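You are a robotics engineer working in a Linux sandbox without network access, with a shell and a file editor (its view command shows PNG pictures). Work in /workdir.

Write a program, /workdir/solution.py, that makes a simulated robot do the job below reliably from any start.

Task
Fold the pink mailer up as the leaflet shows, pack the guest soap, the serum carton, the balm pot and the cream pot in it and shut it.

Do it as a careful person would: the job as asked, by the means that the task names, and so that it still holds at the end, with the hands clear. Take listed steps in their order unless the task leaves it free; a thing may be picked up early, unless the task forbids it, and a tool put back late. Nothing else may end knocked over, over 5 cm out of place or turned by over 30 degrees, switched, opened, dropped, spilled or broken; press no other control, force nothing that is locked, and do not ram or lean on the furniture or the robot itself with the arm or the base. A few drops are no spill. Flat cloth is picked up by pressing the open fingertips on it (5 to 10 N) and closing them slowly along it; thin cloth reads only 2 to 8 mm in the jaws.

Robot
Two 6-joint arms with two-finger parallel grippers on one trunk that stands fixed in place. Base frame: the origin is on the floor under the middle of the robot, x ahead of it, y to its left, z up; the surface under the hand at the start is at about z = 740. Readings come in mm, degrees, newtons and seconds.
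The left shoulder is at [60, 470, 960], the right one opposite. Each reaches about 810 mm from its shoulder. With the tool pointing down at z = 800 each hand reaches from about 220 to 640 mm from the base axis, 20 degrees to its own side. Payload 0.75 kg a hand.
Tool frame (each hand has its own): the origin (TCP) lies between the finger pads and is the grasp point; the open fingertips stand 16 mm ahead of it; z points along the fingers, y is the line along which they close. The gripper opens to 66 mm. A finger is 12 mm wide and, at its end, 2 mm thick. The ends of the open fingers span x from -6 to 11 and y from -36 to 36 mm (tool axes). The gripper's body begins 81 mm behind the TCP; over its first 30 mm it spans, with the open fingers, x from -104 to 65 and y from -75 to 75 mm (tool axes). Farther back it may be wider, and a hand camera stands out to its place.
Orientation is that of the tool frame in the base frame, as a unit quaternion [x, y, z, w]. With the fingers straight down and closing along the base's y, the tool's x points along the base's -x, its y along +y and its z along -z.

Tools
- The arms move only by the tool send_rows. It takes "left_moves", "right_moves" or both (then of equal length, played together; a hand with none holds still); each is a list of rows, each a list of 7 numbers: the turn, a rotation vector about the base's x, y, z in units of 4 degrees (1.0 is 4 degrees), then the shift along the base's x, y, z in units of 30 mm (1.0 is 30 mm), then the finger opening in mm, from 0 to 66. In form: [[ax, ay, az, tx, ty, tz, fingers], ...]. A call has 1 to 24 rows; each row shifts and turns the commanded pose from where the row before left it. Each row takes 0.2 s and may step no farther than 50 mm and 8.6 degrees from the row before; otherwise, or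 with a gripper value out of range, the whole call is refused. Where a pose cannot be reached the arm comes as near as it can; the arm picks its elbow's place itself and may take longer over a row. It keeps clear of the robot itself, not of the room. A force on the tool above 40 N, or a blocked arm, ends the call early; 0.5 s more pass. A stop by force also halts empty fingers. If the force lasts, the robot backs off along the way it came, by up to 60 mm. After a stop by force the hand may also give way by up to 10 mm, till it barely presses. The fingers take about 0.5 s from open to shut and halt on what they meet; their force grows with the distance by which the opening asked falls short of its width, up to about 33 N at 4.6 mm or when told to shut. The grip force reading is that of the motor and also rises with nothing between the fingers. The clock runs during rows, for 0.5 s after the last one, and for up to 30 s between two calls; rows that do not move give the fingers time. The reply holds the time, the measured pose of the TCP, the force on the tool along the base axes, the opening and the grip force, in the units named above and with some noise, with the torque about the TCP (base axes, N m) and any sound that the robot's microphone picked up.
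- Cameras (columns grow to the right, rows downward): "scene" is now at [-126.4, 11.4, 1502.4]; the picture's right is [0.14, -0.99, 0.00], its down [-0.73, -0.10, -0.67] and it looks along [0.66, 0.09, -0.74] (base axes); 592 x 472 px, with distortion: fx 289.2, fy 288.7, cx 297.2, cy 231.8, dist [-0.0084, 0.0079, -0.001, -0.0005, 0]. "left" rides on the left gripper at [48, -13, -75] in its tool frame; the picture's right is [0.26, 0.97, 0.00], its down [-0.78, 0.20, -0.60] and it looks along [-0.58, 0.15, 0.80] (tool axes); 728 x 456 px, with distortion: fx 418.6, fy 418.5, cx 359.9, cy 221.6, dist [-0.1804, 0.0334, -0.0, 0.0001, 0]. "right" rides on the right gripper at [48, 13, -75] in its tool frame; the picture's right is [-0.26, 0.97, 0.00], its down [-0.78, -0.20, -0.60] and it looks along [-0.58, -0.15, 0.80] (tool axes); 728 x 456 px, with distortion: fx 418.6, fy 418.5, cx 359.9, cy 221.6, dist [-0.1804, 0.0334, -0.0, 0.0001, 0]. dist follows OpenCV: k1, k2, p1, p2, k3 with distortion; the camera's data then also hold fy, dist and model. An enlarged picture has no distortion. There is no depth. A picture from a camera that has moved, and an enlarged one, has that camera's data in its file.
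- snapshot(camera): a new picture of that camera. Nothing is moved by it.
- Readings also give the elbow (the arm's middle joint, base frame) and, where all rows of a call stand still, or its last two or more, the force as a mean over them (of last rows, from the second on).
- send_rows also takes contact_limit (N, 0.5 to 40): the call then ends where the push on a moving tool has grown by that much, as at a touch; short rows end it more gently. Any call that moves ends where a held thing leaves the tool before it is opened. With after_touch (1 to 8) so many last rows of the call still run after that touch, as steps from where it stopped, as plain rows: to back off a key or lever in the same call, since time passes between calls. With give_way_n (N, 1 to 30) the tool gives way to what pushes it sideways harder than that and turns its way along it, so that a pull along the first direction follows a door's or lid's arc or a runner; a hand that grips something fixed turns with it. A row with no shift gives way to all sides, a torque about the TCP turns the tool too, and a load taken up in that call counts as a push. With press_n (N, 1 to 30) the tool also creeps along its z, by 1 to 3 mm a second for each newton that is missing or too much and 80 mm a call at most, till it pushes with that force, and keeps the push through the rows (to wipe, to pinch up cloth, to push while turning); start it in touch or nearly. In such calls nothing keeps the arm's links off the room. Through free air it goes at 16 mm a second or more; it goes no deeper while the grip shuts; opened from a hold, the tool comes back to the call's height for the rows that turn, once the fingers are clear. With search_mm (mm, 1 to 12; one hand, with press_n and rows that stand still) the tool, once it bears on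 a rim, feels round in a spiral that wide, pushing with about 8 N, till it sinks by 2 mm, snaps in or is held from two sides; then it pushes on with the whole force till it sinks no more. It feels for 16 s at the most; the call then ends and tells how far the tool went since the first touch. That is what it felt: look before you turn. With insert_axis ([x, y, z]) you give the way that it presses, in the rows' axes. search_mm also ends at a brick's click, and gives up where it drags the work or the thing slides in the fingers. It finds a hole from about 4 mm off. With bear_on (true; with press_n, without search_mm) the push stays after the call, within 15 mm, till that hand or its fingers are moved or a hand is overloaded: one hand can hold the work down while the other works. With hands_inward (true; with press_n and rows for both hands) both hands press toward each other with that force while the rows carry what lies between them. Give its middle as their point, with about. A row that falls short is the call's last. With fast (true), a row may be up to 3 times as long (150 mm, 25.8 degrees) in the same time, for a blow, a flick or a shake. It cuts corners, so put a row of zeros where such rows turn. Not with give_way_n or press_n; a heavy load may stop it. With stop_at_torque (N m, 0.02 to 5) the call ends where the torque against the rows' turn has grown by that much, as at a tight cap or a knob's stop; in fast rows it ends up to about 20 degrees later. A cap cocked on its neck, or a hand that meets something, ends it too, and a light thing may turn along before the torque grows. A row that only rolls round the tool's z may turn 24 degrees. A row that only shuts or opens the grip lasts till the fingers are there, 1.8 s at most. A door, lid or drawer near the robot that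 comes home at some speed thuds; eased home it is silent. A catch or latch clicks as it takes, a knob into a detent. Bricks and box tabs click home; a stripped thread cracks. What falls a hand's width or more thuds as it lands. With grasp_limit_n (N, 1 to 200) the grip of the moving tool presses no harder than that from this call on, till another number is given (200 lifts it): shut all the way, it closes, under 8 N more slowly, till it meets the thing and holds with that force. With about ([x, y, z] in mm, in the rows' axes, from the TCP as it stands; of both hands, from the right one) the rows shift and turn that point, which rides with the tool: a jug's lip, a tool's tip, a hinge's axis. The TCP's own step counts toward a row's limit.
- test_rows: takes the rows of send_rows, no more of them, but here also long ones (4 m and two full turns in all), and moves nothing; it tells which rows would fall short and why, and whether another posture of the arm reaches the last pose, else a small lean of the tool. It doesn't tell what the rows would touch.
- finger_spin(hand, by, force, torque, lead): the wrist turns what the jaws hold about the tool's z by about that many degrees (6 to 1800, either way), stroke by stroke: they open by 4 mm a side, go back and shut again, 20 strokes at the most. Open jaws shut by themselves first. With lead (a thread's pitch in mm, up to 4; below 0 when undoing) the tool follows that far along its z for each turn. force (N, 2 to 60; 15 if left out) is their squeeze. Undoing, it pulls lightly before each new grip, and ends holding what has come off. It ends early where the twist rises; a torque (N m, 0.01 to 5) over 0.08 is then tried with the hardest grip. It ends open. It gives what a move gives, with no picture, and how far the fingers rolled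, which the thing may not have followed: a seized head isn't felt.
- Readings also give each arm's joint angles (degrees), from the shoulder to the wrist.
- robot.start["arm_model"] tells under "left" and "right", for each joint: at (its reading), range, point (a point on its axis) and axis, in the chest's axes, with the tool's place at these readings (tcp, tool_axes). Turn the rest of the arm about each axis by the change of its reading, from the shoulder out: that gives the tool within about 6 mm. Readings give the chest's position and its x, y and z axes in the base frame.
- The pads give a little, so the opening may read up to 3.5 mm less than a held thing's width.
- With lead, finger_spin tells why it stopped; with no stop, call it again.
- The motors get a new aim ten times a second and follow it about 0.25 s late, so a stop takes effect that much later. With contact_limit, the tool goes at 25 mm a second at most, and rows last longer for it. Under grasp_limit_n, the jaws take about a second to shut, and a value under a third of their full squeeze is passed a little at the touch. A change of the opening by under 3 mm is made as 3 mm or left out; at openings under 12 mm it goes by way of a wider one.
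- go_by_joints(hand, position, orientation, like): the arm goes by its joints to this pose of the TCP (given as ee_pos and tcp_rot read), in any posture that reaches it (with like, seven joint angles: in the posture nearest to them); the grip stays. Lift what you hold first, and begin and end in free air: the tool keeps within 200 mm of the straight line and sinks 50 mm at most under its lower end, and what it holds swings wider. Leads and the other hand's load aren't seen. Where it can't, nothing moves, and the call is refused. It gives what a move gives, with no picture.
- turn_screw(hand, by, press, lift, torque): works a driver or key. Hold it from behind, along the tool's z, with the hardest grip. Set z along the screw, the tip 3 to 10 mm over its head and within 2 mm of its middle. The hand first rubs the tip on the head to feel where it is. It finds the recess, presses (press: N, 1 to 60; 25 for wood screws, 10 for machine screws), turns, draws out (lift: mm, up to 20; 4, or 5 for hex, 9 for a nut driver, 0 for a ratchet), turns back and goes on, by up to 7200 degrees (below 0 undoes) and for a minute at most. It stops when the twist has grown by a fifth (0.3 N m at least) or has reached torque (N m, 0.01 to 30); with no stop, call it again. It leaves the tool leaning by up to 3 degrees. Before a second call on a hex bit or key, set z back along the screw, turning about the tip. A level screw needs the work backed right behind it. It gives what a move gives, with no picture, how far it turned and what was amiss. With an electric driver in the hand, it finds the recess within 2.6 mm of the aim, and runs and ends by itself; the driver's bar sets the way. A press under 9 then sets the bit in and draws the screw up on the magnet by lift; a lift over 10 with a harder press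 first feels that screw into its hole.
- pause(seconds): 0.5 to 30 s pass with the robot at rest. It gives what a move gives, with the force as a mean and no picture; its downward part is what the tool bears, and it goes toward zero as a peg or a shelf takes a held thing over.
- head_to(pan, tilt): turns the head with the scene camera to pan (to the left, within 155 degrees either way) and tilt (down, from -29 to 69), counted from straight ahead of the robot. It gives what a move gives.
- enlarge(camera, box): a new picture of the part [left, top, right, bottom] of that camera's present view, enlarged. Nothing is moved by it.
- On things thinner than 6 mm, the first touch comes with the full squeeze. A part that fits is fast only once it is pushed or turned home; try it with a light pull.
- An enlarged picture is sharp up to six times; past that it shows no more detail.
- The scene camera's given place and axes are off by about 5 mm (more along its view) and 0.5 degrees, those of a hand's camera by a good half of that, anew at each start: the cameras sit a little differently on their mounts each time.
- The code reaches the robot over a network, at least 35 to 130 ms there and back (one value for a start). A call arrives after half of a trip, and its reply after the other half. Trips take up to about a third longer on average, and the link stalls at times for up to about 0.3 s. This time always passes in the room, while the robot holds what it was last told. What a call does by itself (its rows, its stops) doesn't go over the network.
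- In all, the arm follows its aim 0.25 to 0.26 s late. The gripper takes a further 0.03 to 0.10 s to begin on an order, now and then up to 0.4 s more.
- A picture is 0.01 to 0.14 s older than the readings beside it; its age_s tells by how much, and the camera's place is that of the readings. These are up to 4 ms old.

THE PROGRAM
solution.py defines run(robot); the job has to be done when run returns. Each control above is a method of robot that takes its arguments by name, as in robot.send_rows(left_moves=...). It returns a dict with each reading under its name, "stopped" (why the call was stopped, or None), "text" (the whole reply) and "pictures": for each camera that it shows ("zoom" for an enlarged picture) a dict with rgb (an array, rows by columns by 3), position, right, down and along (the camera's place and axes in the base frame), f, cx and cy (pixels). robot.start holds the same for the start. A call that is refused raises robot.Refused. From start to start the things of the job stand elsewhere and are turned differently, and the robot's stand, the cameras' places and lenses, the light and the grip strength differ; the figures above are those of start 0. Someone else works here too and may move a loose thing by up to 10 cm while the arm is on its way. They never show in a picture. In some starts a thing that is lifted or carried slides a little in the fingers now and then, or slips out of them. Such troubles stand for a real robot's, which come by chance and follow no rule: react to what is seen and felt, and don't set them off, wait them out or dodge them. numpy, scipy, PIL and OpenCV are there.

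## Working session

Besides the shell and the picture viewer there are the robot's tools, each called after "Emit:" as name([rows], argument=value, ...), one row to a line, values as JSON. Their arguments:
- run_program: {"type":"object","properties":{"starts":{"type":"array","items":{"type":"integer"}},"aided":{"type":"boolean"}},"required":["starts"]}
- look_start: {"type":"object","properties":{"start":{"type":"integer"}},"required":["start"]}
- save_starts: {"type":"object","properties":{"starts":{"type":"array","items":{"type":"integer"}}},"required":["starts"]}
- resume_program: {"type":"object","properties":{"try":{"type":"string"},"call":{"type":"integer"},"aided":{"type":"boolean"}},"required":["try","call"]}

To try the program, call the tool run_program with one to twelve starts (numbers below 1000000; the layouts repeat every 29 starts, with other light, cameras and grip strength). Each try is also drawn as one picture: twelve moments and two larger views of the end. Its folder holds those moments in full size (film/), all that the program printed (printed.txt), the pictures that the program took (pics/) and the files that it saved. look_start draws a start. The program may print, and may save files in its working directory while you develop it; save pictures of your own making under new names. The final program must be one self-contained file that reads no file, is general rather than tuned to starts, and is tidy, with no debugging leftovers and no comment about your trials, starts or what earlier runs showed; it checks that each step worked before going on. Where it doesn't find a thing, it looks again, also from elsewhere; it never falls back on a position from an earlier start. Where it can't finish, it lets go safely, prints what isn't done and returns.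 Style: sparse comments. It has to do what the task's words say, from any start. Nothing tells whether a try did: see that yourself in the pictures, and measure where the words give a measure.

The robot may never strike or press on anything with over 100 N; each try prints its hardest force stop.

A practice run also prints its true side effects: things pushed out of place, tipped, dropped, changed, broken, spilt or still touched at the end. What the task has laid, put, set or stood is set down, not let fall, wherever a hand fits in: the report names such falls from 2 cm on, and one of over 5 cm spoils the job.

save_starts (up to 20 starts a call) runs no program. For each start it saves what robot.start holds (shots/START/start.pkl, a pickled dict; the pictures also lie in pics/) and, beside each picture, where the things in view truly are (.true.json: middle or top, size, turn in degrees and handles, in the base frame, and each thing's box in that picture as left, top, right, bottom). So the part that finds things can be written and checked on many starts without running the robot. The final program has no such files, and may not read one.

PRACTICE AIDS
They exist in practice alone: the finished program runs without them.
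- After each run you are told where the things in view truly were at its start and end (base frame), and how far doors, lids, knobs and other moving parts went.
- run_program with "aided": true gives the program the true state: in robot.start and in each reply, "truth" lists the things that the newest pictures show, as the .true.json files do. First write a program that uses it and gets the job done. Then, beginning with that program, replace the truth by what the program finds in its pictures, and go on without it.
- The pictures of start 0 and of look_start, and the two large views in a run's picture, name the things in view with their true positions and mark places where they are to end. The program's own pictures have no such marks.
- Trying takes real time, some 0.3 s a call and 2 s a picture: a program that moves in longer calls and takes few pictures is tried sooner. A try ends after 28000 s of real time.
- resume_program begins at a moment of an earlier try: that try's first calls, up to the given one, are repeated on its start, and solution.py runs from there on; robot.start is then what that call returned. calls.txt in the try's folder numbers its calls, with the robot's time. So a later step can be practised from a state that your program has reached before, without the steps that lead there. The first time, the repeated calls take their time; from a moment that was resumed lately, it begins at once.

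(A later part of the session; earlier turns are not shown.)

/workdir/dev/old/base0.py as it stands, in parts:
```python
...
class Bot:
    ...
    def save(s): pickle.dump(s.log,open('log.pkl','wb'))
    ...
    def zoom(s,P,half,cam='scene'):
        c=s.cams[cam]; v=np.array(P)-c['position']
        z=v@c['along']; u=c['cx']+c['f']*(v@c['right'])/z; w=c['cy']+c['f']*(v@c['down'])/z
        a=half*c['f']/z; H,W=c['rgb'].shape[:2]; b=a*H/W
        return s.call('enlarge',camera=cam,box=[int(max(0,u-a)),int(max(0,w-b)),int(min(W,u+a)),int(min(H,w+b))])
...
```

Emit:
run_program(starts=[2024,2025,2026,2027,2028,2029,2030,2031,2032,2033,2034,2035])

```text
start 2024: the program ran to its end; ended at 965 s after 505 calls; force stops 0; side effects: none; picture: runs/108_start2024/film.png
truly, at the start (base frame, mm): pink mailer middle [351.0, -99.0, 741.0], turned -110.0 degrees; guest soap middle [292.0, 348.0, 758.0], turned -12.0 degrees; pink mailer inside top [354.0, -100.0, 743.0], turned -110.0 degrees; serum carton middle [402.0, 419.0, 759.0], turned -21.0 degrees; balm pot middle [382.0, 324.0, 757.0], turned -6.0 degrees; cream pot middle [315.0, 441.0, 759.0], turned -28.0 degrees; pink mailer left front ear middle [311.0, 38.0, 741.0], turned to -0.0 degrees (shut 90.0, open 0.0); pink mailer front wall middle [271.0, -69.0, 741.0], turned to 0.0 degrees (shut 90.0, open 0.0); pink mailer left outer wall middle [393.0, 16.0, 741.0], turned to -0.0 degrees (shut 90.0, open 0.0); pink mailer left wall top middle [404.0, 47.0, 741.0], turned to 0.0 degrees (shut 90.0, open 0.0); pink mailer left inner wall middle [415.0, 77.0, 741.0], turned to 0.0 degrees (shut 90.0, open 0.0); pink mailer left back ear middle [469.0, -20.0, 741.0], turned to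 0.0 degrees (shut 90.0, open 0.0); pink mailer right front ear middle [232.0, -177.0, 741.0], turned to -0.0 degrees (shut 90.0, open 0.0); pink mailer back wall middle [431.0, -128.0, 741.0], turned to -0.0 degrees (shut 90.0, open 0.0); sample board middle [348.0, 382.0, 744.0], turned -16.0 degrees; pink mailer right outer wall middle [308.0, -213.0, 741.0], turned to -0.0 degrees (shut 90.0, open 0.0)
truly, at the end (base frame, mm): pink mailer middle [354.0, -18.0, 741.0], turned -101.0 degrees; cream pot middle [332.0, -6.0, 754.0], turned 117.0 degrees; orange cloth middle [344.0, -523.0, 765.0], its own corners [[430.0, -498.0, 745.0], [412.0, -568.0, 745.0], [378.0, -565.0, 750.0], [283.0, -440.0, 745.0]], 26% lying open; sample board middle [348.0, 382.0, 744.0], turned -16.0 degrees; cloth tray middle [360.0, -525.0, 752.0], turned -90.0 degrees; mailer leaflet middle [649.0, 299.0, 873.0], turned -86.0 degrees; pink mailer right wall top middle [337.0, -106.0, 799.0], turned to 94.0 degrees (shut 90.0, open 0.0); pink mailer right outer wall middle [337.0, -109.0, 771.0], turned to 89.5 degrees (shut 90.0, open 0.0)
truly, parts that move: pink mailer left front ear turns from 90 (shut) to 0 (open) degrees: -0 at the start, -71.1 to 172 on the way, 89.5 at the end; pink mailer front wall turns from 90 (shut) to 0 (open) degrees: 0 at the start, 0 to 159 on the way, 89.3 at the end; pink mailer left outer wall turns from 90 (shut) to 0 (open) degrees: -0 at the start, -0.1 to 90.5 on the way, 89.5 at the end; pink mailer left wall top turns from 90 (shut) to 0 (open) degrees: 0 at the start, 0 to 99.1 on the way, 93.9 at the end; pink mailer left inner wall turns from 90 (shut) to 0 (open) degrees: 0 at the start, 0 to 110.6 on the way, 85.4 at the end; pink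 mailer left back ear turns from 90 (shut) to 0 (open) degrees: 0 at the start, -54 to 172 on the way, 89.5 at the end; pink mailer right front ear turns from 90 (shut) to 0 (open) degrees: -0 at the start, -71.1 to 157.9 on the way, 89.5 at the end; pink mailer back wall turns from 90 (shut) to 0 (open) degrees: -0 at the start, -0 to 156.7 on the way, 90.9 at the end

start 2025: the program ran to its end; ended at 979 s after 508 calls; force stops 0; side effects: none; picture: runs/108_start2025/film.png
truly, at the start (base frame, mm): pink mailer middle [257.0, -28.0, 741.0], turned -62.0 degrees; guest soap middle [352.0, 307.0, 758.0], turned 2.0 degrees; pink mailer inside top [261.0, -26.0, 743.0], turned -62.0 degrees; serum carton middle [442.0, 403.0, 759.0], turned -7.0 degrees; balm pot middle [445.0, 306.0, 757.0], turned 8.0 degrees; cream pot middle [352.0, 403.0, 759.0], turned -14.0 degrees; pink mailer back wall middle [333.0, 13.0, 741.0], turned to -0.0 degrees (shut 90.0, open 0.0); pink mailer left back ear middle [277.0, 113.0, 741.0], turned to 0.0 degrees (shut 90.0, open 0.0); pink mailer left outer wall middle [199.0, 80.0, 741.0], turned to -0.0 degrees (shut 90.0, open 0.0); pink mailer lid middle [406.0, 53.0, 741.0], turned to -0.0 degrees (shut 90.0, open 0.0); pink mailer front wall middle [183.0, -69.0, 741.0], turned to 0.0 degrees (shut 90.0, open 0.0); pink mailer left lid wing middle [358.0, 144.0, 741.0], turned to 0.0 degrees (shut 90.0, open 0.0); pink mailer right back ear middle [386.0, -89.0, 741.0], turned to 0.0 degrees (shut 90.0, open 0.0); pink mailer right outer wall middle [316.0, -136.0, 741.0], turned to -0.0 degrees (shut 90.0, open 0.0); sample board middle [398.0, 354.0, 744.0], turned -2.0 degrees; pink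 mailer right lid wing middle [456.0, -38.0, 741.0], turned to 0.0 degrees (shut 90.0, open 0.0)
truly, at the end (base frame, mm): pink mailer middle [352.0, -15.0, 741.0], turned -99.0 degrees; cream pot middle [332.0, -4.0, 754.0], turned 14.0 degrees; orange cloth middle [288.0, -476.0, 765.0], its own corners [[374.0, -450.0, 745.0], [357.0, -520.0, 745.0], [323.0, -518.0, 750.0], [227.0, -394.0, 745.0]], 26% lying open; cloth tray middle [304.0, -478.0, 752.0], turned -89.0 degrees; sample board middle [398.0, 354.0, 744.0], turned -2.0 degrees; mailer leaflet middle [600.0, 375.0, 873.0], turned -90.0 degrees; pink mailer right wall top middle [338.0, -104.0, 799.0], turned to 93.5 degrees (shut 90.0, open 0.0); pink mailer right outer wall middle [337.0, -107.0, 771.0], turned to 89.5 degrees (shut 90.0, open 0.0)
truly, parts that move: pink mailer back wall turns from 90 (shut) to 0 (open) degrees: -0 at the start, -0 to 157.3 on the way, 90.9 at the end; pink mailer left back ear turns from 90 (shut) to 0 (open) degrees: 0 at the start, -56.2 to 172 on the way, 89.5 at the end; pink mailer left outer wall turns from 90 (shut) to 0 (open) degrees: -0 at the start, -0.1 to 90.4 on the way, 89.5 at the end; pink mailer lid turns from 90 (shut) to 0 (open) degrees: -0 at the start, -5.4 to 91.5 on the way, 91.5 at the end; pink mailer front wall turns from 90 (shut) to 0 (open) degrees: 0 at the start, 0 to 158.9 on the way, 89.3 at the end; pink mailer left lid wing turns from 90 (shut) to 0 (open) degrees: 0 at the start, 0 to 172 on the way, 94.5 at the end; pink mailer right back ear turns from 90 (shut) to 0 (open) degrees: 0 at the start, -29.7 to 160.7 on the way, 89.5 at the end; pink mailer right outer wall turns from 90 (shut) to 0 (open) degrees: -0 at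 the start, -0 to 90.4 on the way, 89.5 at the end

start 2026: the program ran to its end; ended at 925 s after 504 calls; force stops 0; side effects: none; picture: runs/108_start2026/film.png
truly, at the start (base frame, mm): pink mailer middle [368.0, -130.0, 741.0], turned -115.0 degrees; guest soap middle [389.0, 197.0, 758.0], turned 20.0 degrees; pink mailer inside top [371.0, -132.0, 743.0], turned -115.0 degrees; serum carton middle [445.0, 316.0, 759.0], turned 11.0 degrees; balm pot middle [478.0, 225.0, 757.0], turned 26.0 degrees; cream pot middle [360.0, 289.0, 759.0], turned 4.0 degrees; pink mailer front wall middle [291.0, -94.0, 741.0], turned to 0.0 degrees (shut 90.0, open 0.0); pink mailer left front ear middle [340.0, 10.0, 741.0], turned to -0.0 degrees (shut 90.0, open 0.0); pink mailer left outer wall middle [420.0, -19.0, 741.0], turned to -0.0 degrees (shut 90.0, open 0.0); pink mailer left wall top middle [434.0, 10.0, 741.0], turned to 0.0 degrees (shut 90.0, open 0.0); sample board middle [419.0, 256.0, 744.0], turned 16.0 degrees; pink mailer left inner wall middle [447.0, 39.0, 741.0], turned to 0.0 degrees (shut 90.0, open 0.0); pink mailer back wall middle [445.0, -167.0, 741.0], turned to -0.0 degrees (shut 90.0, open 0.0); pink mailer left back ear middle [493.0, -62.0, 741.0], turned to 0.0 degrees (shut 90.0, open 0.0); pink mailer right front ear middle [243.0, -198.0, 741.0], turned to -0.0 degrees (shut 90.0, open 0.0); pink mailer right outer wall middle [316.0, -241.0, 741.0], turned to -0.0 degrees (shut 90.0, open 0.0)
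truly, at the end (base frame, mm): pink mailer middle [341.0, -20.0, 741.0], turned -100.0 degrees; guest soap middle [329.0, -65.0, 753.0], turned -12.0 degrees; cream pot middle [321.0, -9.0, 754.0], turned -35.0 degrees; orange cloth middle [394.0, -573.0, 765.0], its own corners [[480.0, -548.0, 745.0], [462.0, -618.0, 745.0], [428.0, -615.0, 750.0], [333.0, -490.0, 745.0]], 26% lying open; cloth tray middle [410.0, -575.0, 752.0], turned -90.0 degrees; sample board middle [419.0, 256.0, 744.0], turned 16.0 degrees; pink mailer right wall top middle [326.0, -109.0, 799.0], turned to 93.5 degrees (shut 90.0, open 0.0); pink mailer right outer wall middle [326.0, -113.0, 771.0], turned to 89.5 degrees (shut 90.0, open 0.0); pink mailer right back ear middle [357.0, -114.0, 769.0], turned to 89.5 degrees (shut 90.0, open 0.0)
truly, parts that move: pink mailer front wall turns from 90 (shut) to 0 (open) degrees: 0 at the start, 0 to 159.8 on the way, 89.3 at the end; pink mailer left front ear turns from 90 (shut) to 0 (open) degrees: -0 at the start, -73.7 to 172 on the way, 89.5 at the end; pink mailer left outer wall turns from 90 (shut) to 0 (open) degrees: -0 at the start, -0.1 to 90.5 on the way, 89.5 at the end; pink mailer left wall top turns from 90 (shut) to 0 (open) degrees: 0 at the start, 0 to 98.4 on the way, 94.1 at the end; pink mailer left inner wall turns from 90 (shut) to 0 (open) degrees: 0 at the start, 0 to 110.9 on the way, 85.2 at the end; pink mailer back wall turns from 90 (shut) to 0 (open) degrees: -0 at the start, -0 to 157 on the way, 90.9 at the end; pink mailer left back ear turns from 90 (shut) to 0 (open) degrees: 0 at the start, -54.5 to 172 on the way, 89.5 at the end; pink mailer right front ear turns from 90 (shut) to 0 (open) degrees: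 -0 at the start, -73.7 to 159.8 on the way, 89.5 at the end

start 2027: the program ran to its end; ended at 938 s after 506 calls; force stops 0; side effects: none; picture: runs/108_start2027/film.png
truly, at the start (base frame, mm): pink mailer middle [401.0, -234.0, 741.0], turned -93.0 degrees; guest soap middle [536.0, 275.0, 758.0], turned 180.0 degrees; pink mailer inside top [405.0, -234.0, 743.0], turned -93.0 degrees; serum carton middle [442.0, 183.0, 759.0], turned 171.0 degrees; balm pot middle [443.0, 280.0, 757.0], turned -174.0 degrees; cream pot middle [532.0, 179.0, 759.0], turned 164.0 degrees; sample board middle [487.0, 230.0, 744.0], turned 176.0 degrees; pink mailer left front ear middle [324.0, -114.0, 741.0], turned to -0.0 degrees (shut 90.0, open 0.0); pink mailer front wall middle [316.0, -229.0, 741.0], turned to 0.0 degrees (shut 90.0, open 0.0); pink mailer left outer wall middle [409.0, -111.0, 741.0], turned to -0.0 degrees (shut 90.0, open 0.0); pink mailer left wall top middle [411.0, -79.0, 741.0], turned to 0.0 degrees (shut 90.0, open 0.0); pink mailer left inner wall middle [412.0, -47.0, 741.0], turned to 0.0 degrees (shut 90.0, open 0.0); pink mailer right front ear middle [311.0, -343.0, 741.0], turned to -0.0 degrees (shut 90.0, open 0.0); pink mailer left back ear middle [492.0, -124.0, 741.0], turned to 0.0 degrees (shut 90.0, open 0.0); pink mailer back wall middle [487.0, -239.0, 741.0], turned to -0.0 degrees (shut 90.0, open 0.0); pink mailer right outer wall middle [394.0, -356.0, 741.0], turned to -0.0 degrees (shut 90.0, open 0.0)
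truly, at the end (base frame, mm): pink mailer middle [352.0, -14.0, 741.0], turned -98.0 degrees; guest soap middle [340.0, -62.0, 753.0], turned 169.0 degrees; cream pot middle [330.0, -7.0, 754.0], turned 126.0 degrees; orange cloth middle [444.0, -673.0, 765.0], its own corners [[530.0, -648.0, 745.0], [512.0, -718.0, 745.0], [478.0, -715.0, 750.0], [383.0, -590.0, 745.0]], 26% lying open; cloth tray middle [460.0, -675.0, 752.0], turned -90.0 degrees; sample board middle [487.0, 230.0, 744.0], turned 176.0 degrees; pink mailer right wall top middle [340.0, -103.0, 799.0], turned to 93.5 degrees (shut 90.0, open 0.0); pink mailer right outer wall middle [340.0, -107.0, 771.0], turned to 89.5 degrees (shut 90.0, open 0.0)
truly, parts that move: pink mailer left front ear turns from 90 (shut) to 0 (open) degrees: -0 at the start, -71.6 to 172 on the way, 89.5 at the end; pink mailer front wall turns from 90 (shut) to 0 (open) degrees: 0 at the start, 0 to 159.1 on the way, 89.3 at the end; pink mailer left outer wall turns from 90 (shut) to 0 (open) degrees: -0 at the start, -0.1 to 90.5 on the way, 89.6 at the end; pink mailer left wall top turns from 90 (shut) to 0 (open) degrees: 0 at the start, 0 to 99.1 on the way, 94.6 at the end; pink mailer left inner wall turns from 90 (shut) to 0 (open) degrees: 0 at the start, 0 to 110.4 on the way, 84.7 at the end; pink mailer right front ear turns from 90 (shut) to 0 (open) degrees: -0 at the start, -71.6 to 158.7 on the way, 89.5 at the end; pink mailer left back ear turns from 90 (shut) to 0 (open) degrees: 0 at the start, -53.6 to 172 on the way, 89.5 at the end; pink mailer back wall turns from 90 (shut) to 0 (open) degrees: -0 at the start, -0 to 156.4 on the way, 90.9 at the end

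start 2028: the program ran to its end; ended at 978 s after 523 calls; force stops 0; side effects: none; picture: runs/108_start2028/film.png
truly, at the start (base frame, mm): pink mailer middle [371.0, -96.0, 741.0], turned -111.0 degrees; guest soap middle [410.0, 388.0, 758.0], turned -102.0 degrees; pink mailer inside top [375.0, -97.0, 743.0], turned -111.0 degrees; serum carton middle [481.0, 278.0, 759.0], turned -111.0 degrees; balm pot middle [387.0, 298.0, 757.0], turned -96.0 degrees; cream pot middle [504.0, 365.0, 759.0], turned -118.0 degrees; pink mailer left front ear middle [335.0, 42.0, 741.0], turned to -0.0 degrees (shut 90.0, open 0.0); pink mailer front wall middle [292.0, -65.0, 741.0], turned to 0.0 degrees (shut 90.0, open 0.0); pink mailer left outer wall middle [416.0, 19.0, 741.0], turned to -0.0 degrees (shut 90.0, open 0.0); sample board middle [444.0, 332.0, 744.0], turned -106.0 degrees; pink mailer left wall top middle [428.0, 49.0, 741.0], turned to 0.0 degrees (shut 90.0, open 0.0); pink mailer left inner wall middle [439.0, 78.0, 741.0], turned to 0.0 degrees (shut 90.0, open 0.0); pink mailer right front ear middle [251.0, -172.0, 741.0], turned to -0.0 degrees (shut 90.0, open 0.0); pink mailer left back ear middle [492.0, -19.0, 741.0], turned to 0.0 degrees (shut 90.0, open 0.0); pink mailer back wall middle [451.0, -127.0, 741.0], turned to -0.0 degrees (shut 90.0, open 0.0); pink mailer right outer wall middle [327.0, -210.0, 741.0], turned to -0.0 degrees (shut 90.0, open 0.0)
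truly, at the end (base frame, mm): pink mailer middle [341.0, -13.0, 741.0], turned -99.0 degrees; cream pot middle [319.0, -3.0, 754.0], turned -162.0 degrees; orange cloth middle [394.0, -523.0, 765.0], its own corners [[480.0, -498.0, 745.0], [462.0, -568.0, 745.0], [428.0, -565.0, 750.0], [333.0, -440.0, 745.0]], 26% lying open; cloth tray middle [410.0, -525.0, 752.0], turned -90.0 degrees; sample board middle [444.0, 332.0, 744.0], turned -106.0 degrees; pink mailer right wall top middle [328.0, -103.0, 799.0], turned to 93.5 degrees (shut 90.0, open 0.0); pink mailer right outer wall middle [327.0, -106.0, 771.0], turned to 89.5 degrees (shut 90.0, open 0.0)
truly, parts that move: pink mailer left front ear turns from 90 (shut) to 0 (open) degrees: -0 at the start, -73 to 172 on the way, 89.5 at the end; pink mailer front wall turns from 90 (shut) to 0 (open) degrees: 0 at the start, 0 to 159.6 on the way, 89.3 at the end; pink mailer left outer wall turns from 90 (shut) to 0 (open) degrees: -0 at the start, -0.1 to 90.5 on the way, 89.5 at the end; pink mailer left wall top turns from 90 (shut) to 0 (open) degrees: 0 at the start, 0 to 99 on the way, 93.4 at the end; pink mailer left inner wall turns from 90 (shut) to 0 (open) degrees: 0 at the start, 0 to 110.7 on the way, 85.9 at the end; pink mailer right front ear turns from 90 (shut) to 0 (open) degrees: -0 at the start, -73 to 158.1 on the way, 89.5 at the end; pink mailer left back ear turns from 90 (shut) to 0 (open) degrees: 0 at the start, -57.8 to 172 on the way, 89.5 at the end; pink mailer back wall turns from 90 (shut) to 0 (open) degrees: -0 at the start, -0 to 157.7 on the way, 91 at the end

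start 2029: the program ran to its end; ended at 967 s after 532 calls; force stops 0; side effects: none; picture: runs/108_start2029/film.png
truly, at the start (base frame, mm): pink mailer middle [437.0, -247.0, 741.0], turned -103.0 degrees; guest soap middle [567.0, 224.0, 758.0], turned 166.0 degrees; pink mailer inside top [441.0, -248.0, 743.0], turned -103.0 degrees; serum carton middle [455.0, 157.0, 759.0], turned 157.0 degrees; balm pot middle [478.0, 250.0, 757.0], turned 172.0 degrees; cream pot middle [541.0, 132.0, 759.0], turned 150.0 degrees; sample board middle [510.0, 192.0, 744.0], turned 162.0 degrees; pink mailer left front ear middle [382.0, -116.0, 741.0], turned to -0.0 degrees (shut 90.0, open 0.0); pink mailer front wall middle [354.0, -228.0, 741.0], turned to 0.0 degrees (shut 90.0, open 0.0); pink mailer left outer wall middle [465.0, -128.0, 741.0], turned to -0.0 degrees (shut 90.0, open 0.0); pink mailer left inner wall middle [480.0, -66.0, 741.0], turned to 0.0 degrees (shut 90.0, open 0.0); pink mailer left wall top middle [473.0, -97.0, 741.0], turned to 0.0 degrees (shut 90.0, open 0.0); pink mailer right front ear middle [329.0, -340.0, 741.0], turned to -0.0 degrees (shut 90.0, open 0.0); mailer leaflet middle [758.0, 108.0, 873.0], turned -91.0 degrees; pink mailer left back ear middle [546.0, -155.0, 741.0], turned to 0.0 degrees (shut 90.0, open 0.0); pink mailer right outer wall middle [409.0, -367.0, 741.0], turned to -0.0 degrees (shut 90.0, open 0.0)
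truly, at the end (base frame, mm): pink mailer middle [348.0, -17.0, 741.0], turned -98.0 degrees; cream pot middle [326.0, -10.0, 754.0], turned 105.0 degrees; orange cloth middle [494.0, -724.0, 765.0], its own corners [[580.0, -698.0, 745.0], [562.0, -768.0, 745.0], [528.0, -765.0, 750.0], [433.0, -640.0, 745.0]], 26% lying open; pink mailer right wall top middle [336.0, -106.0, 799.0], turned to 93.5 degrees (shut 90.0, open 0.0); sample board middle [509.0, 193.0, 744.0], turned 163.0 degrees
truly, parts that move: pink mailer left front ear turns from 90 (shut) to 0 (open) degrees: -0 at the start, -70.1 to 165.1 on the way, 89.5 at the end; pink mailer front wall turns from 90 (shut) to 0 (open) degrees: 0 at the start, 0 to 158.7 on the way, 89.3 at the end; pink mailer left outer wall turns from 90 (shut) to 0 (open) degrees: -0 at the start, -0.1 to 90.5 on the way, 89.5 at the end; pink mailer left inner wall turns from 90 (shut) to 0 (open) degrees: 0 at the start, 0 to 110.4 on the way, 86.5 at the end; pink mailer left wall top turns from 90 (shut) to 0 (open) degrees: 0 at the start, 0 to 98.4 on the way, 92.8 at the end; pink mailer right front ear turns from 90 (shut) to 0 (open) degrees: -0 at the start, -70.1 to 152 on the way, 89.5 at the end; pink mailer left back ear turns from 90 (shut) to 0 (open) degrees: 0 at the start, -53.7 to 172 on the way, 89.5 at the end; pink mailer right outer wall turns from 90 (shut) to 0 (open) degrees: -0 at the start, -0.1 to 90.5 on the way, 89.5 at the end

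start 2030: the program ran to its end; ended at 1017 s after 549 calls; force stops 0; side effects: none; picture: runs/108_start2030/film.png
truly, at the start (base frame, mm): pink mailer middle [331.0, -65.0, 741.0], turned -112.0 degrees; guest soap middle [237.0, 336.0, 758.0], turned -89.0 degrees; pink mailer inside top [334.0, -66.0, 743.0], turned -112.0 degrees; serum carton middle [330.0, 244.0, 759.0], turned -98.0 degrees; balm pot middle [234.0, 243.0, 757.0], turned -83.0 degrees; cream pot middle [333.0, 334.0, 759.0], turned -105.0 degrees; pink mailer front wall middle [251.0, -33.0, 741.0], turned to 0.0 degrees (shut 90.0, open 0.0); pink mailer left front ear middle [295.0, 73.0, 741.0], turned to -0.0 degrees (shut 90.0, open 0.0); pink mailer left outer wall middle [376.0, 49.0, 741.0], turned to -0.0 degrees (shut 90.0, open 0.0); pink mailer left wall top middle [388.0, 79.0, 741.0], turned to 0.0 degrees (shut 90.0, open 0.0); pink mailer left inner wall middle [400.0, 109.0, 741.0], turned to 0.0 degrees (shut 90.0, open 0.0); pink mailer right front ear middle [210.0, -140.0, 741.0], turned to -0.0 degrees (shut 90.0, open 0.0); pink mailer back wall middle [410.0, -97.0, 741.0], turned to -0.0 degrees (shut 90.0, open 0.0); pink mailer left back ear middle [451.0, 11.0, 741.0], turned to 0.0 degrees (shut 90.0, open 0.0); pink mailer right outer wall middle [285.0, -179.0, 741.0], turned to -0.0 degrees (shut 90.0, open 0.0); pink mailer right wall top middle [273.0, -209.0, 741.0], turned to 0.0 degrees (shut 90.0, open 0.0)
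truly, at the end (base frame, mm): pink mailer middle [349.0, -15.0, 741.0], turned -99.0 degrees; cream pot middle [329.0, -4.0, 754.0], turned -77.0 degrees; orange cloth middle [294.0, -523.0, 765.0], its own corners [[380.0, -498.0, 745.0], [362.0, -568.0, 745.0], [328.0, -565.0, 750.0], [233.0, -440.0, 745.0]], 26% lying open; cloth tray middle [310.0, -525.0, 752.0], turned -90.0 degrees; sample board middle [282.0, 289.0, 744.0], turned -93.0 degrees; mailer leaflet middle [586.0, 305.0, 873.0], turned -83.0 degrees; pink mailer right wall top middle [335.0, -104.0, 799.0], turned to 93.2 degrees (shut 90.0, open 0.0); pink mailer right outer wall middle [335.0, -107.0, 771.0], turned to 89.5 degrees (shut 90.0, open 0.0)
truly, parts that move: pink mailer front wall turns from 90 (shut) to 0 (open) degrees: 0 at the start, 0 to 159 on the way, 89.3 at the end; pink mailer left front ear turns from 90 (shut) to 0 (open) degrees: -0 at the start, -71.1 to 172 on the way, 89.5 at the end; pink mailer left outer wall turns from 90 (shut) to 0 (open) degrees: -0 at the start, -0.1 to 90.5 on the way, 89.5 at the end; pink mailer left wall top turns from 90 (shut) to 0 (open) degrees: 0 at the start, 0 to 98.7 on the way, 93.5 at the end; pink mailer left inner wall turns from 90 (shut) to 0 (open) degrees: 0 at the start, 0 to 110.7 on the way, 85.8 at the end; pink mailer right front ear turns from 90 (shut) to 0 (open) degrees: -0 at the start, -71.1 to 157.9 on the way, 89.5 at the end; pink mailer back wall turns from 90 (shut) to 0 (open) degrees: -0 at the start, -0 to 155.6 on the way, 90.9 at the end; pink mailer left back ear turns from 90 (shut) to 0 (open) degrees: 0 at the start, -50.2 to 172 on the way, 89.5 at the end

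start 2031: the program ran to its end; ended at 1004 s after 527 calls; force stops 0; side effects: none; picture: runs/108_start2031/film.png
truly, at the start (base frame, mm): pink mailer middle [284.0, -92.0, 741.0], turned -72.0 degrees; guest soap middle [330.0, 366.0, 758.0], turned -91.0 degrees; pink mailer inside top [288.0, -91.0, 743.0], turned -72.0 degrees; serum carton middle [420.0, 271.0, 759.0], turned -100.0 degrees; balm pot middle [324.0, 273.0, 757.0], turned -85.0 degrees; cream pot middle [426.0, 361.0, 759.0], turned -107.0 degrees; pink mailer back wall middle [365.0, -65.0, 741.0], turned to -0.0 degrees (shut 90.0, open 0.0); pink mailer left back ear middle [328.0, 43.0, 741.0], turned to 0.0 degrees (shut 90.0, open 0.0); pink mailer lid middle [445.0, -39.0, 741.0], turned to -0.0 degrees (shut 90.0, open 0.0); pink mailer left lid wing middle [414.0, 59.0, 741.0], turned to 0.0 degrees (shut 90.0, open 0.0); pink mailer left outer wall middle [246.0, 24.0, 741.0], turned to -0.0 degrees (shut 90.0, open 0.0); pink mailer left wall top middle [236.0, 55.0, 741.0], turned to 0.0 degrees (shut 90.0, open 0.0); pink mailer left inner wall middle [226.0, 85.0, 741.0], turned to 0.0 degrees (shut 90.0, open 0.0); pink mailer right back ear middle [399.0, -175.0, 741.0], turned to 0.0 degrees (shut 90.0, open 0.0); pink mailer tuck flap middle [521.0, -14.0, 741.0], turned to -0.0 degrees (shut 90.0, open 0.0); pink mailer right lid wing middle [478.0, -137.0, 741.0], turned to 0.0 degrees (shut 90.0, open 0.0)
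truly, at the end (base frame, mm): pink mailer middle [350.0, -16.0, 741.0], turned -99.0 degrees; cream pot middle [325.0, -7.0, 754.0], turned -151.0 degrees; orange cloth middle [344.0, -523.0, 765.0], its own corners [[430.0, -498.0, 745.0], [412.0, -568.0, 745.0], [378.0, -565.0, 750.0], [283.0, -440.0, 745.0]], 26% lying open; cloth tray middle [360.0, -525.0, 752.0], turned -90.0 degrees; sample board middle [374.0, 317.0, 744.0], turned -95.0 degrees; mailer leaflet middle [617.0, 306.0, 873.0], turned -94.0 degrees; pink mailer right wall top middle [335.0, -105.0, 799.0], turned to 93.6 degrees (shut 90.0, open 0.0); pink mailer right outer wall middle [335.0, -108.0, 771.0], turned to 89.5 degrees (shut 90.0, open 0.0)
truly, parts that move: pink mailer back wall turns from 90 (shut) to 0 (open) degrees: -0 at the start, -0 to 157.2 on the way, 90.9 at the end; pink mailer left back ear turns from 90 (shut) to 0 (open) degrees: 0 at the start, -56.1 to 171.6 on the way, 89.5 at the end; pink mailer lid turns from 90 (shut) to 0 (open) degrees: -0 at the start, -5.2 to 91.5 on the way, 91.5 at the end; pink mailer left lid wing turns from 90 (shut) to 0 (open) degrees: 0 at the start, 0 to 172 on the way, 94.5 at the end; pink mailer left outer wall turns from 90 (shut) to 0 (open) degrees: -0 at the start, -0.1 to 90.5 on the way, 89.5 at the end; pink mailer left wall top turns from 90 (shut) to 0 (open) degrees: 0 at the start, 0 to 99.1 on the way, 94.3 at the end; pink mailer left inner wall turns from 90 (shut) to 0 (open) degrees: 0 at the start, 0 to 110.5 on the way, 85 at the end; pink mailer right back ear turns from 90 (shut) to 0 (open) degrees: 0 at the start, -29.4 to 160.4 on the way, 89.5 at the end

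start 2032: the program ran to its end; ended at 999 s after 519 calls; force stops 0; side effects: none; picture: runs/108_start2032/film.png
truly, at the start (base frame, mm): pink mailer middle [330.0, -135.0, 741.0], turned -88.0 degrees; guest soap middle [408.0, 217.0, 758.0], turned 80.0 degrees; pink mailer inside top [334.0, -135.0, 743.0], turned -88.0 degrees; serum carton middle [334.0, 325.0, 759.0], turned 71.0 degrees; balm pot middle [429.0, 307.0, 757.0], turned 86.0 degrees; cream pot middle [314.0, 237.0, 759.0], turned 64.0 degrees; sample board middle [372.0, 272.0, 744.0], turned 76.0 degrees; pink mailer left front ear middle [242.0, -23.0, 741.0], turned to -0.0 degrees (shut 90.0, open 0.0); pink mailer left outer wall middle [326.0, -13.0, 741.0], turned to -0.0 degrees (shut 90.0, open 0.0); pink mailer left wall top middle [325.0, 20.0, 741.0], turned to 0.0 degrees (shut 90.0, open 0.0); pink mailer front wall middle [245.0, -138.0, 741.0], turned to 0.0 degrees (shut 90.0, open 0.0); pink mailer left inner wall middle [323.0, 51.0, 741.0], turned to 0.0 degrees (shut 90.0, open 0.0); pink mailer left back ear middle [410.0, -18.0, 741.0], turned to 0.0 degrees (shut 90.0, open 0.0); pink mailer back wall middle [415.0, -132.0, 741.0], turned to -0.0 degrees (shut 90.0, open 0.0); mailer leaflet middle [686.0, 265.0, 873.0], turned -91.0 degrees; pink mailer right front ear middle [249.0, -253.0, 741.0], turned to -0.0 degrees (shut 90.0, open 0.0)
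truly, at the end (base frame, mm): pink mailer middle [350.0, -11.0, 741.0], turned -99.0 degrees; cream pot middle [327.0, -2.0, 754.0], turned -149.0 degrees; orange cloth middle [394.0, -573.0, 765.0], its own corners [[480.0, -548.0, 745.0], [462.0, -618.0, 745.0], [428.0, -615.0, 750.0], [333.0, -490.0, 745.0]], 26% lying open; cloth tray middle [410.0, -575.0, 752.0], turned -90.0 degrees; sample board middle [372.0, 272.0, 744.0], turned 76.0 degrees; pink mailer right wall top middle [335.0, -100.0, 799.0], turned to 93.6 degrees (shut 90.0, open 0.0)
truly, parts that move: pink mailer left front ear turns from 90 (shut) to 0 (open) degrees: -0 at the start, -71.4 to 172 on the way, 89.5 at the end; pink mailer left outer wall turns from 90 (shut) to 0 (open) degrees: -0 at the start, -0.1 to 90.4 on the way, 89.6 at the end; pink mailer left wall top turns from 90 (shut) to 0 (open) degrees: 0 at the start, 0 to 99.2 on the way, 94.6 at the end; pink mailer front wall turns from 90 (shut) to 0 (open) degrees: 0 at the start, 0 to 159.1 on the way, 89.3 at the end; pink mailer left inner wall turns from 90 (shut) to 0 (open) degrees: 0 at the start, 0 to 109.3 on the way, 84.6 at the end; pink mailer left back ear turns from 90 (shut) to 0 (open) degrees: 0 at the start, -57.7 to 172 on the way, 89.5 at the end; pink mailer back wall turns from 90 (shut) to 0 (open) degrees: -0 at the start, -0 to 157.8 on the way, 90.9 at the end; pink mailer right front ear turns from 90 (shut) to 0 (open) degrees: -0 at the start, -71.4 to 159 on the way, 89.5 at the end

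start 2033: the program ran to its end; ended at 982 s after 524 calls; force stops 0; side effects: none; picture: runs/108_start2033/film.png
truly, at the start (base frame, mm): pink mailer middle [360.0, -47.0, 741.0], turned -75.0 degrees; guest soap middle [314.0, 436.0, 758.0], turned -95.0 degrees; pink mailer inside top [364.0, -46.0, 743.0], turned -75.0 degrees; serum carton middle [396.0, 335.0, 759.0], turned -104.0 degrees; balm pot middle [301.0, 344.0, 757.0], turned -89.0 degrees; cream pot middle [409.0, 424.0, 759.0], turned -111.0 degrees; pink mailer left front ear middle [249.0, 42.0, 741.0], turned to -0.0 degrees (shut 90.0, open 0.0); sample board middle [354.0, 384.0, 744.0], turned -99.0 degrees; pink mailer left outer wall middle [328.0, 71.0, 741.0], turned to -0.0 degrees (shut 90.0, open 0.0); pink mailer front wall middle [278.0, -69.0, 741.0], turned to 0.0 degrees (shut 90.0, open 0.0); pink mailer left wall top middle [319.0, 102.0, 741.0], turned to 0.0 degrees (shut 90.0, open 0.0); pink mailer left inner wall middle [311.0, 133.0, 741.0], turned to 0.0 degrees (shut 90.0, open 0.0); pink mailer left back ear middle [411.0, 86.0, 741.0], turned to 0.0 degrees (shut 90.0, open 0.0); pink mailer back wall middle [443.0, -24.0, 741.0], turned to -0.0 degrees (shut 90.0, open 0.0); pink mailer right front ear middle [309.0, -180.0, 741.0], turned to -0.0 degrees (shut 90.0, open 0.0); pink mailer right outer wall middle [393.0, -165.0, 741.0], turned to -0.0 degrees (shut 90.0, open 0.0)
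truly, at the end (base frame, mm): pink mailer middle [358.0, -10.0, 741.0], turned -99.0 degrees; cream pot middle [340.0, -3.0, 754.0], turned -85.0 degrees; orange cloth middle [394.0, -524.0, 765.0], its own corners [[480.0, -498.0, 745.0], [462.0, -568.0, 745.0], [428.0, -565.0, 750.0], [333.0, -440.0, 745.0]], 26% lying open; sample board middle [354.0, 384.0, 744.0], turned -99.0 degrees; cloth tray middle [410.0, -525.0, 752.0], turned -90.0 degrees; pink mailer right wall top middle [345.0, -99.0, 799.0], turned to 91.9 degrees (shut 90.0, open 0.0); mailer leaflet middle [695.0, 308.0, 873.0], turned -86.0 degrees; pink mailer right outer wall middle [344.0, -102.0, 771.0], turned to 89.5 degrees (shut 90.0, open 0.0)
truly, parts that move: pink mailer left front ear turns from 90 (shut) to 0 (open) degrees: -0 at the start, -71.1 to 172 on the way, 89.5 at the end; pink mailer left outer wall turns from 90 (shut) to 0 (open) degrees: -0 at the start, -0 to 90.4 on the way, 89.5 at the end; pink mailer front wall turns from 90 (shut) to 0 (open) degrees: 0 at the start, 0 to 159.1 on the way, 89.3 at the end; pink mailer left wall top turns from 90 (shut) to 0 (open) degrees: 0 at the start, 0 to 98.6 on the way, 94.4 at the end; pink mailer left inner wall turns from 90 (shut) to 0 (open) degrees: 0 at the start, 0 to 110.6 on the way, 84.9 at the end; pink mailer left back ear turns from 90 (shut) to 0 (open) degrees: 0 at the start, -50.1 to 171.8 on the way, 89.5 at the end; pink mailer back wall turns from 90 (shut) to 0 (open) degrees: -0 at the start, -0 to 155.4 on the way, 90.9 at the end; pink mailer right front ear turns from 90 (shut) to 0 (open) degrees: -0 at the start, -71.1 to 156.3 on the way, 89.5 at the end

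start 2034: the program ran to its end; ended at 926 s after 499 calls; force stops 0; side effects: none; picture: runs/108_start2034/film.png
truly, at the start (base frame, mm): pink mailer middle [333.0, -46.0, 741.0], turned -89.0 degrees; guest soap middle [359.0, 366.0, 758.0], turned 179.0 degrees; pink mailer inside top [337.0, -46.0, 743.0], turned -89.0 degrees; serum carton middle [263.0, 277.0, 759.0], turned 170.0 degrees; balm pot middle [266.0, 373.0, 757.0], turned -175.0 degrees; cream pot middle [353.0, 270.0, 759.0], turned 163.0 degrees; pink mailer left front ear middle [248.0, 68.0, 741.0], turned to -0.0 degrees (shut 90.0, open 0.0); pink mailer left outer wall middle [332.0, 77.0, 741.0], turned to -0.0 degrees (shut 90.0, open 0.0); pink mailer left wall top middle [331.0, 109.0, 741.0], turned to 0.0 degrees (shut 90.0, open 0.0); pink mailer left inner wall middle [331.0, 141.0, 741.0], turned to 0.0 degrees (shut 90.0, open 0.0); pink mailer front wall middle [248.0, -47.0, 741.0], turned to 0.0 degrees (shut 90.0, open 0.0); pink mailer left back ear middle [416.0, 70.0, 741.0], turned to 0.0 degrees (shut 90.0, open 0.0); pink mailer back wall middle [419.0, -45.0, 741.0], turned to -0.0 degrees (shut 90.0, open 0.0); pink mailer right front ear middle [251.0, -161.0, 741.0], turned to -0.0 degrees (shut 90.0, open 0.0); pink mailer left lid wing middle [502.0, 60.0, 741.0], turned to 0.0 degrees (shut 90.0, open 0.0); pink mailer right outer wall middle [335.0, -168.0, 741.0], turned to -0.0 degrees (shut 90.0, open 0.0)
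truly, at the end (base frame, mm): pink mailer middle [346.0, -14.0, 741.0], turned -99.0 degrees; guest soap middle [332.0, -59.0, 753.0], turned 169.0 degrees; cream pot middle [323.0, -3.0, 754.0], turned 115.0 degrees; orange cloth middle [290.0, -478.0, 765.0], its own corners [[376.0, -453.0, 745.0], [358.0, -523.0, 745.0], [324.0, -520.0, 750.0], [230.0, -395.0, 745.0]], 27% lying open; cloth tray middle [305.0, -480.0, 752.0], turned -90.0 degrees; sample board middle [310.0, 322.0, 744.0], turned 175.0 degrees; mailer leaflet middle [565.0, 364.0, 873.0], turned -95.0 degrees; pink mailer right wall top middle [332.0, -103.0, 799.0], turned to 94.2 degrees (shut 90.0, open 0.0); pink mailer right outer wall middle [331.0, -106.0, 771.0], turned to 89.5 degrees (shut 90.0, open 0.0)
truly, parts that move: pink mailer left front ear turns from 90 (shut) to 0 (open) degrees: -0 at the start, -69.5 to 172 on the way, 89.5 at the end; pink mailer left outer wall turns from 90 (shut) to 0 (open) degrees: -0 at the start, -0.1 to 90.4 on the way, 89.5 at the end; pink mailer left wall top turns from 90 (shut) to 0 (open) degrees: 0 at the start, -1.1 to 99.1 on the way, 93.7 at the end; pink mailer left inner wall turns from 90 (shut) to 0 (open) degrees: 0 at the start, 0 to 110.6 on the way, 85.6 at the end; pink mailer front wall turns from 90 (shut) to 0 (open) degrees: 0 at the start, 0 to 158.6 on the way, 89.3 at the end; pink mailer left back ear turns from 90 (shut) to 0 (open) degrees: 0 at the start, -54.2 to 172 on the way, 89.5 at the end; pink mailer back wall turns from 90 (shut) to 0 (open) degrees: -0 at the start, -0 to 156.7 on the way, 90.9 at the end; pink mailer right front ear turns from 90 (shut) to 0 (open) degrees: -0 at the start, -69.5 to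 157.6 on the way, 89.5 at the end

start 2035: the program ran to its end; ended at 945 s after 526 calls; force stops 0; side effects: none; picture: runs/108_start2035/film.png
truly, at the start (base frame, mm): pink mailer middle [420.0, -138.0, 741.0], turned -128.0 degrees; guest soap middle [429.0, 227.0, 758.0], turned 4.0 degrees; pink mailer inside top [423.0, -140.0, 743.0], turned -128.0 degrees; serum carton middle [516.0, 326.0, 759.0], turned -5.0 degrees; balm pot middle [522.0, 230.0, 757.0], turned 10.0 degrees; cream pot middle [426.0, 323.0, 759.0], turned -12.0 degrees; sample board middle [474.0, 275.0, 744.0], turned 0.0 degrees; pink mailer front wall middle [353.0, -86.0, 741.0], turned to 0.0 degrees (shut 90.0, open 0.0); pink mailer right front ear middle [283.0, -177.0, 741.0], turned to -0.0 degrees (shut 90.0, open 0.0); pink mailer left front ear middle [424.0, 4.0, 741.0], turned to -0.0 degrees (shut 90.0, open 0.0); pink mailer right outer wall middle [345.0, -235.0, 741.0], turned to -0.0 degrees (shut 90.0, open 0.0); pink mailer right wall top middle [326.0, -261.0, 741.0], turned to 0.0 degrees (shut 90.0, open 0.0); mailer leaflet middle [685.0, 262.0, 873.0], turned -88.0 degrees; pink mailer left inner wall middle [534.0, 10.0, 741.0], turned to 0.0 degrees (shut 90.0, open 0.0); pink mailer right inner wall middle [306.0, -286.0, 741.0], turned to 0.0 degrees (shut 90.0, open 0.0); pink mailer left wall top middle [515.0, -15.0, 741.0], turned to 0.0 degrees (shut 90.0, open 0.0)
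truly, at the end (base frame, mm): pink mailer middle [353.0, -15.0, 741.0], turned -99.0 degrees; cream pot middle [334.0, -5.0, 754.0], turned -50.0 degrees; orange cloth middle [444.0, -573.0, 765.0], its own corners [[530.0, -548.0, 745.0], [512.0, -618.0, 745.0], [478.0, -615.0, 750.0], [383.0, -490.0, 745.0]], 26% lying open; cloth tray middle [460.0, -575.0, 752.0], turned -90.0 degrees; sample board middle [474.0, 275.0, 744.0], turned 0.0 degrees; pink mailer right wall top middle [339.0, -104.0, 799.0], turned to 94.4 degrees (shut 90.0, open 0.0); pink mailer right outer wall middle [338.0, -107.0, 771.0], turned to 89.5 degrees (shut 90.0, open 0.0)
truly, parts that move: pink mailer front wall turns from 90 (shut) to 0 (open) degrees: 0 at the start, 0 to 158.8 on the way, 89.3 at the end; pink mailer right front ear turns from 90 (shut) to 0 (open) degrees: -0 at the start, -70.4 to 157.5 on the way, 89.5 at the end; pink mailer left front ear turns from 90 (shut) to 0 (open) degrees: -0 at the start, -70.4 to 172 on the way, 89.5 at the end; pink mailer right outer wall turns from 90 (shut) to 0 (open) degrees: -0 at the start, -0 to 90.4 on the way, 89.5 at the end; pink mailer right wall top turns from 90 (shut) to 0 (open) degrees: 0 at the start, -0.7 to 98.5 on the way, 94.4 at the end; pink mailer left inner wall turns from 90 (shut) to 0 (open) degrees: 0 at the start, 0 to 110.2 on the way, 85.3 at the end; pink mailer right inner wall turns from 90 (shut) to 0 (open) degrees: 0 at the start, 0 to 107.9 on the way, 84.9 at the end; pink mailer left wall top turns from 90 (shut) to 0 (open) degrees: 0 at the start, 0 to 98.3 on the way, 94 at the end
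```

```bash
cd /workdir/runs; for d in 108_start*; do echo "$d: [$(cat $d/printed.txt | head -5)] $(ls $d | tr '\n' ' ')"; done; ls 108_start2024/film; ls 108_start2024/pics | tail -8; tail -5 108_start2024/calls.txt | cut -c1-250
```

```text
108_start2024: [] calls.txt film film.png pics printed.txt solution.py 
108_start2025: [] calls.txt film film.png pics printed.txt solution.py 
108_start2026: [] calls.txt film film.png pics printed.txt solution.py 
108_start2027: [] calls.txt film film.png pics printed.txt solution.py 
108_start2028: [] calls.txt film film.png pics printed.txt solution.py 
108_start2029: [] calls.txt film film.png pics printed.txt solution.py 
108_start2030: [] calls.txt film film.png pics printed.txt solution.py 
108_start2031: [] calls.txt film film.png pics printed.txt solution.py 
108_start2032: [] calls.txt film film.png pics printed.txt solution.py 
108_start2033: [] calls.txt film film.png pics printed.txt solution.py 
108_start2034: [] calls.txt film film.png pics printed.txt solution.py 
108_start2035: [] calls.txt film film.png pics printed.txt solution.py 
00_0s.png
01_37s.png
02_77s.png
03_115s.png
04_172s.png
05_242s.png
06_304s.png
07_428s.png
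08_588s.png
09_730s.png
10_860s.png
11_965s.png
538_zoom.json
538_zoom.png
541_right.json
541_right.png
555_zoom.json
555_zoom.png
558_right.json
558_right.png
501 955.2 s enlarge
502 959.1 s send_rows
503 961.9 s send_rows
504 961.9 s snapshot
505 964.6 s send_rows
```

View /workdir/runs/108_start2024/film.png

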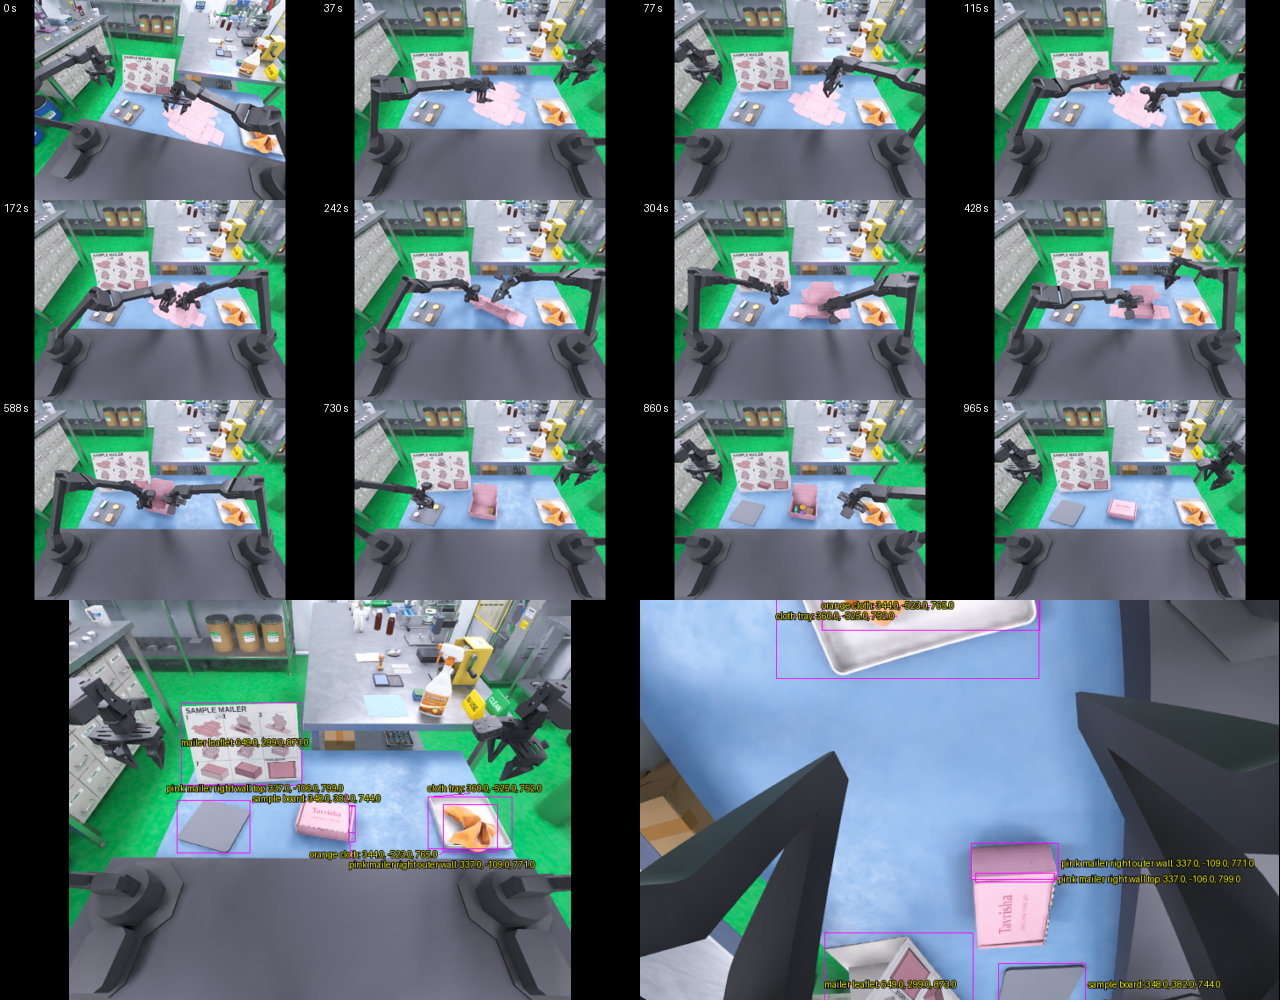

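```bash
cd /workdir; ls runs/108_start2024/pics | grep png | tr '\n' ' '; cat > tmp/endm.py <<'E'
import sys,glob,os
from PIL import Image,ImageDraw
run=sys.argv[1]
ds=sorted(glob.glob(f'/workdir/runs/{run}_start*'))
W=330;H=250
def sheet(pick,name,cols=4,crop=None):
    rows=(len(ds)+cols-1)//cols
    M=Image.new('RGB',(cols*W,rows*H))
    for i,d in enumerate(ds):
        f=pick(d)
        im=Image.open(f).convert('RGB')
        if crop: im=im.crop(crop)
        im.thumbnail((W,H))
        ImageDraw.Draw(im).text((3,3),d[-4:]+' '+os.path.basename(f),fill=(255,255,0))
        M.paste(im,((i%cols)*W,(i//cols)*H))
    M.save(name)
sheet(lambda d:sorted(glob.glob(d+'/pics/*zoom.png'))[-1],'/workdir/tmp/end_zoom.png')
sheet(lambda d:sorted(glob.glob(d+'/pics/*right.png'))[-1],'/workdir/tmp/end_right.png')
E
python3 tmp/endm.py 108
```

```text
000_left.png 000_right.png 000_scene.png 004_scene.png 005_zoom.png 006_zoom.png 007_zoom.png 019_zoom.png 023_zoom.png 026_left.png 028_left.png 031_left.png 033_left.png 036_left.png 038_left.png 040_left.png 046_right.png 048_right.png 051_right.png 054_right.png 056_right.png 060_right.png 063_right.png 067_zoom.png 068_zoom.png 081_zoom.png 091_zoom.png 101_zoom.png 111_zoom.png 123_zoom.png 138_zoom.png 149_zoom.png 165_zoom.png 180_zoom.png 188_zoom.png 198_zoom.png 208_zoom.png 219_zoom.png 229_zoom.png 239_zoom.png 247_zoom.png 254_zoom.png 264_zoom.png 272_zoom.png 279_zoom.png 289_zoom.png 291_zoom.png 309_zoom.png 311_zoom.png 322_zoom.png 330_zoom.png 338_zoom.png 347_zoom.png 349_zoom.png 365_zoom.png 367_zoom.png 378_zoom.png 387_zoom.png 397_zoom.png 406_zoom.png 411_zoom.png 412_zoom.png 415_left.png 425_zoom.png 437_left.png 448_zoom.png 459_left.png 470_zoom.png 481_left.png 494_zoom.png 505_zoom.png 507_zoom.png 508_zoom.png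 516_zoom.png 524_zoom.png 538_zoom.png 541_right.png 555_zoom.png 558_right.png 
```

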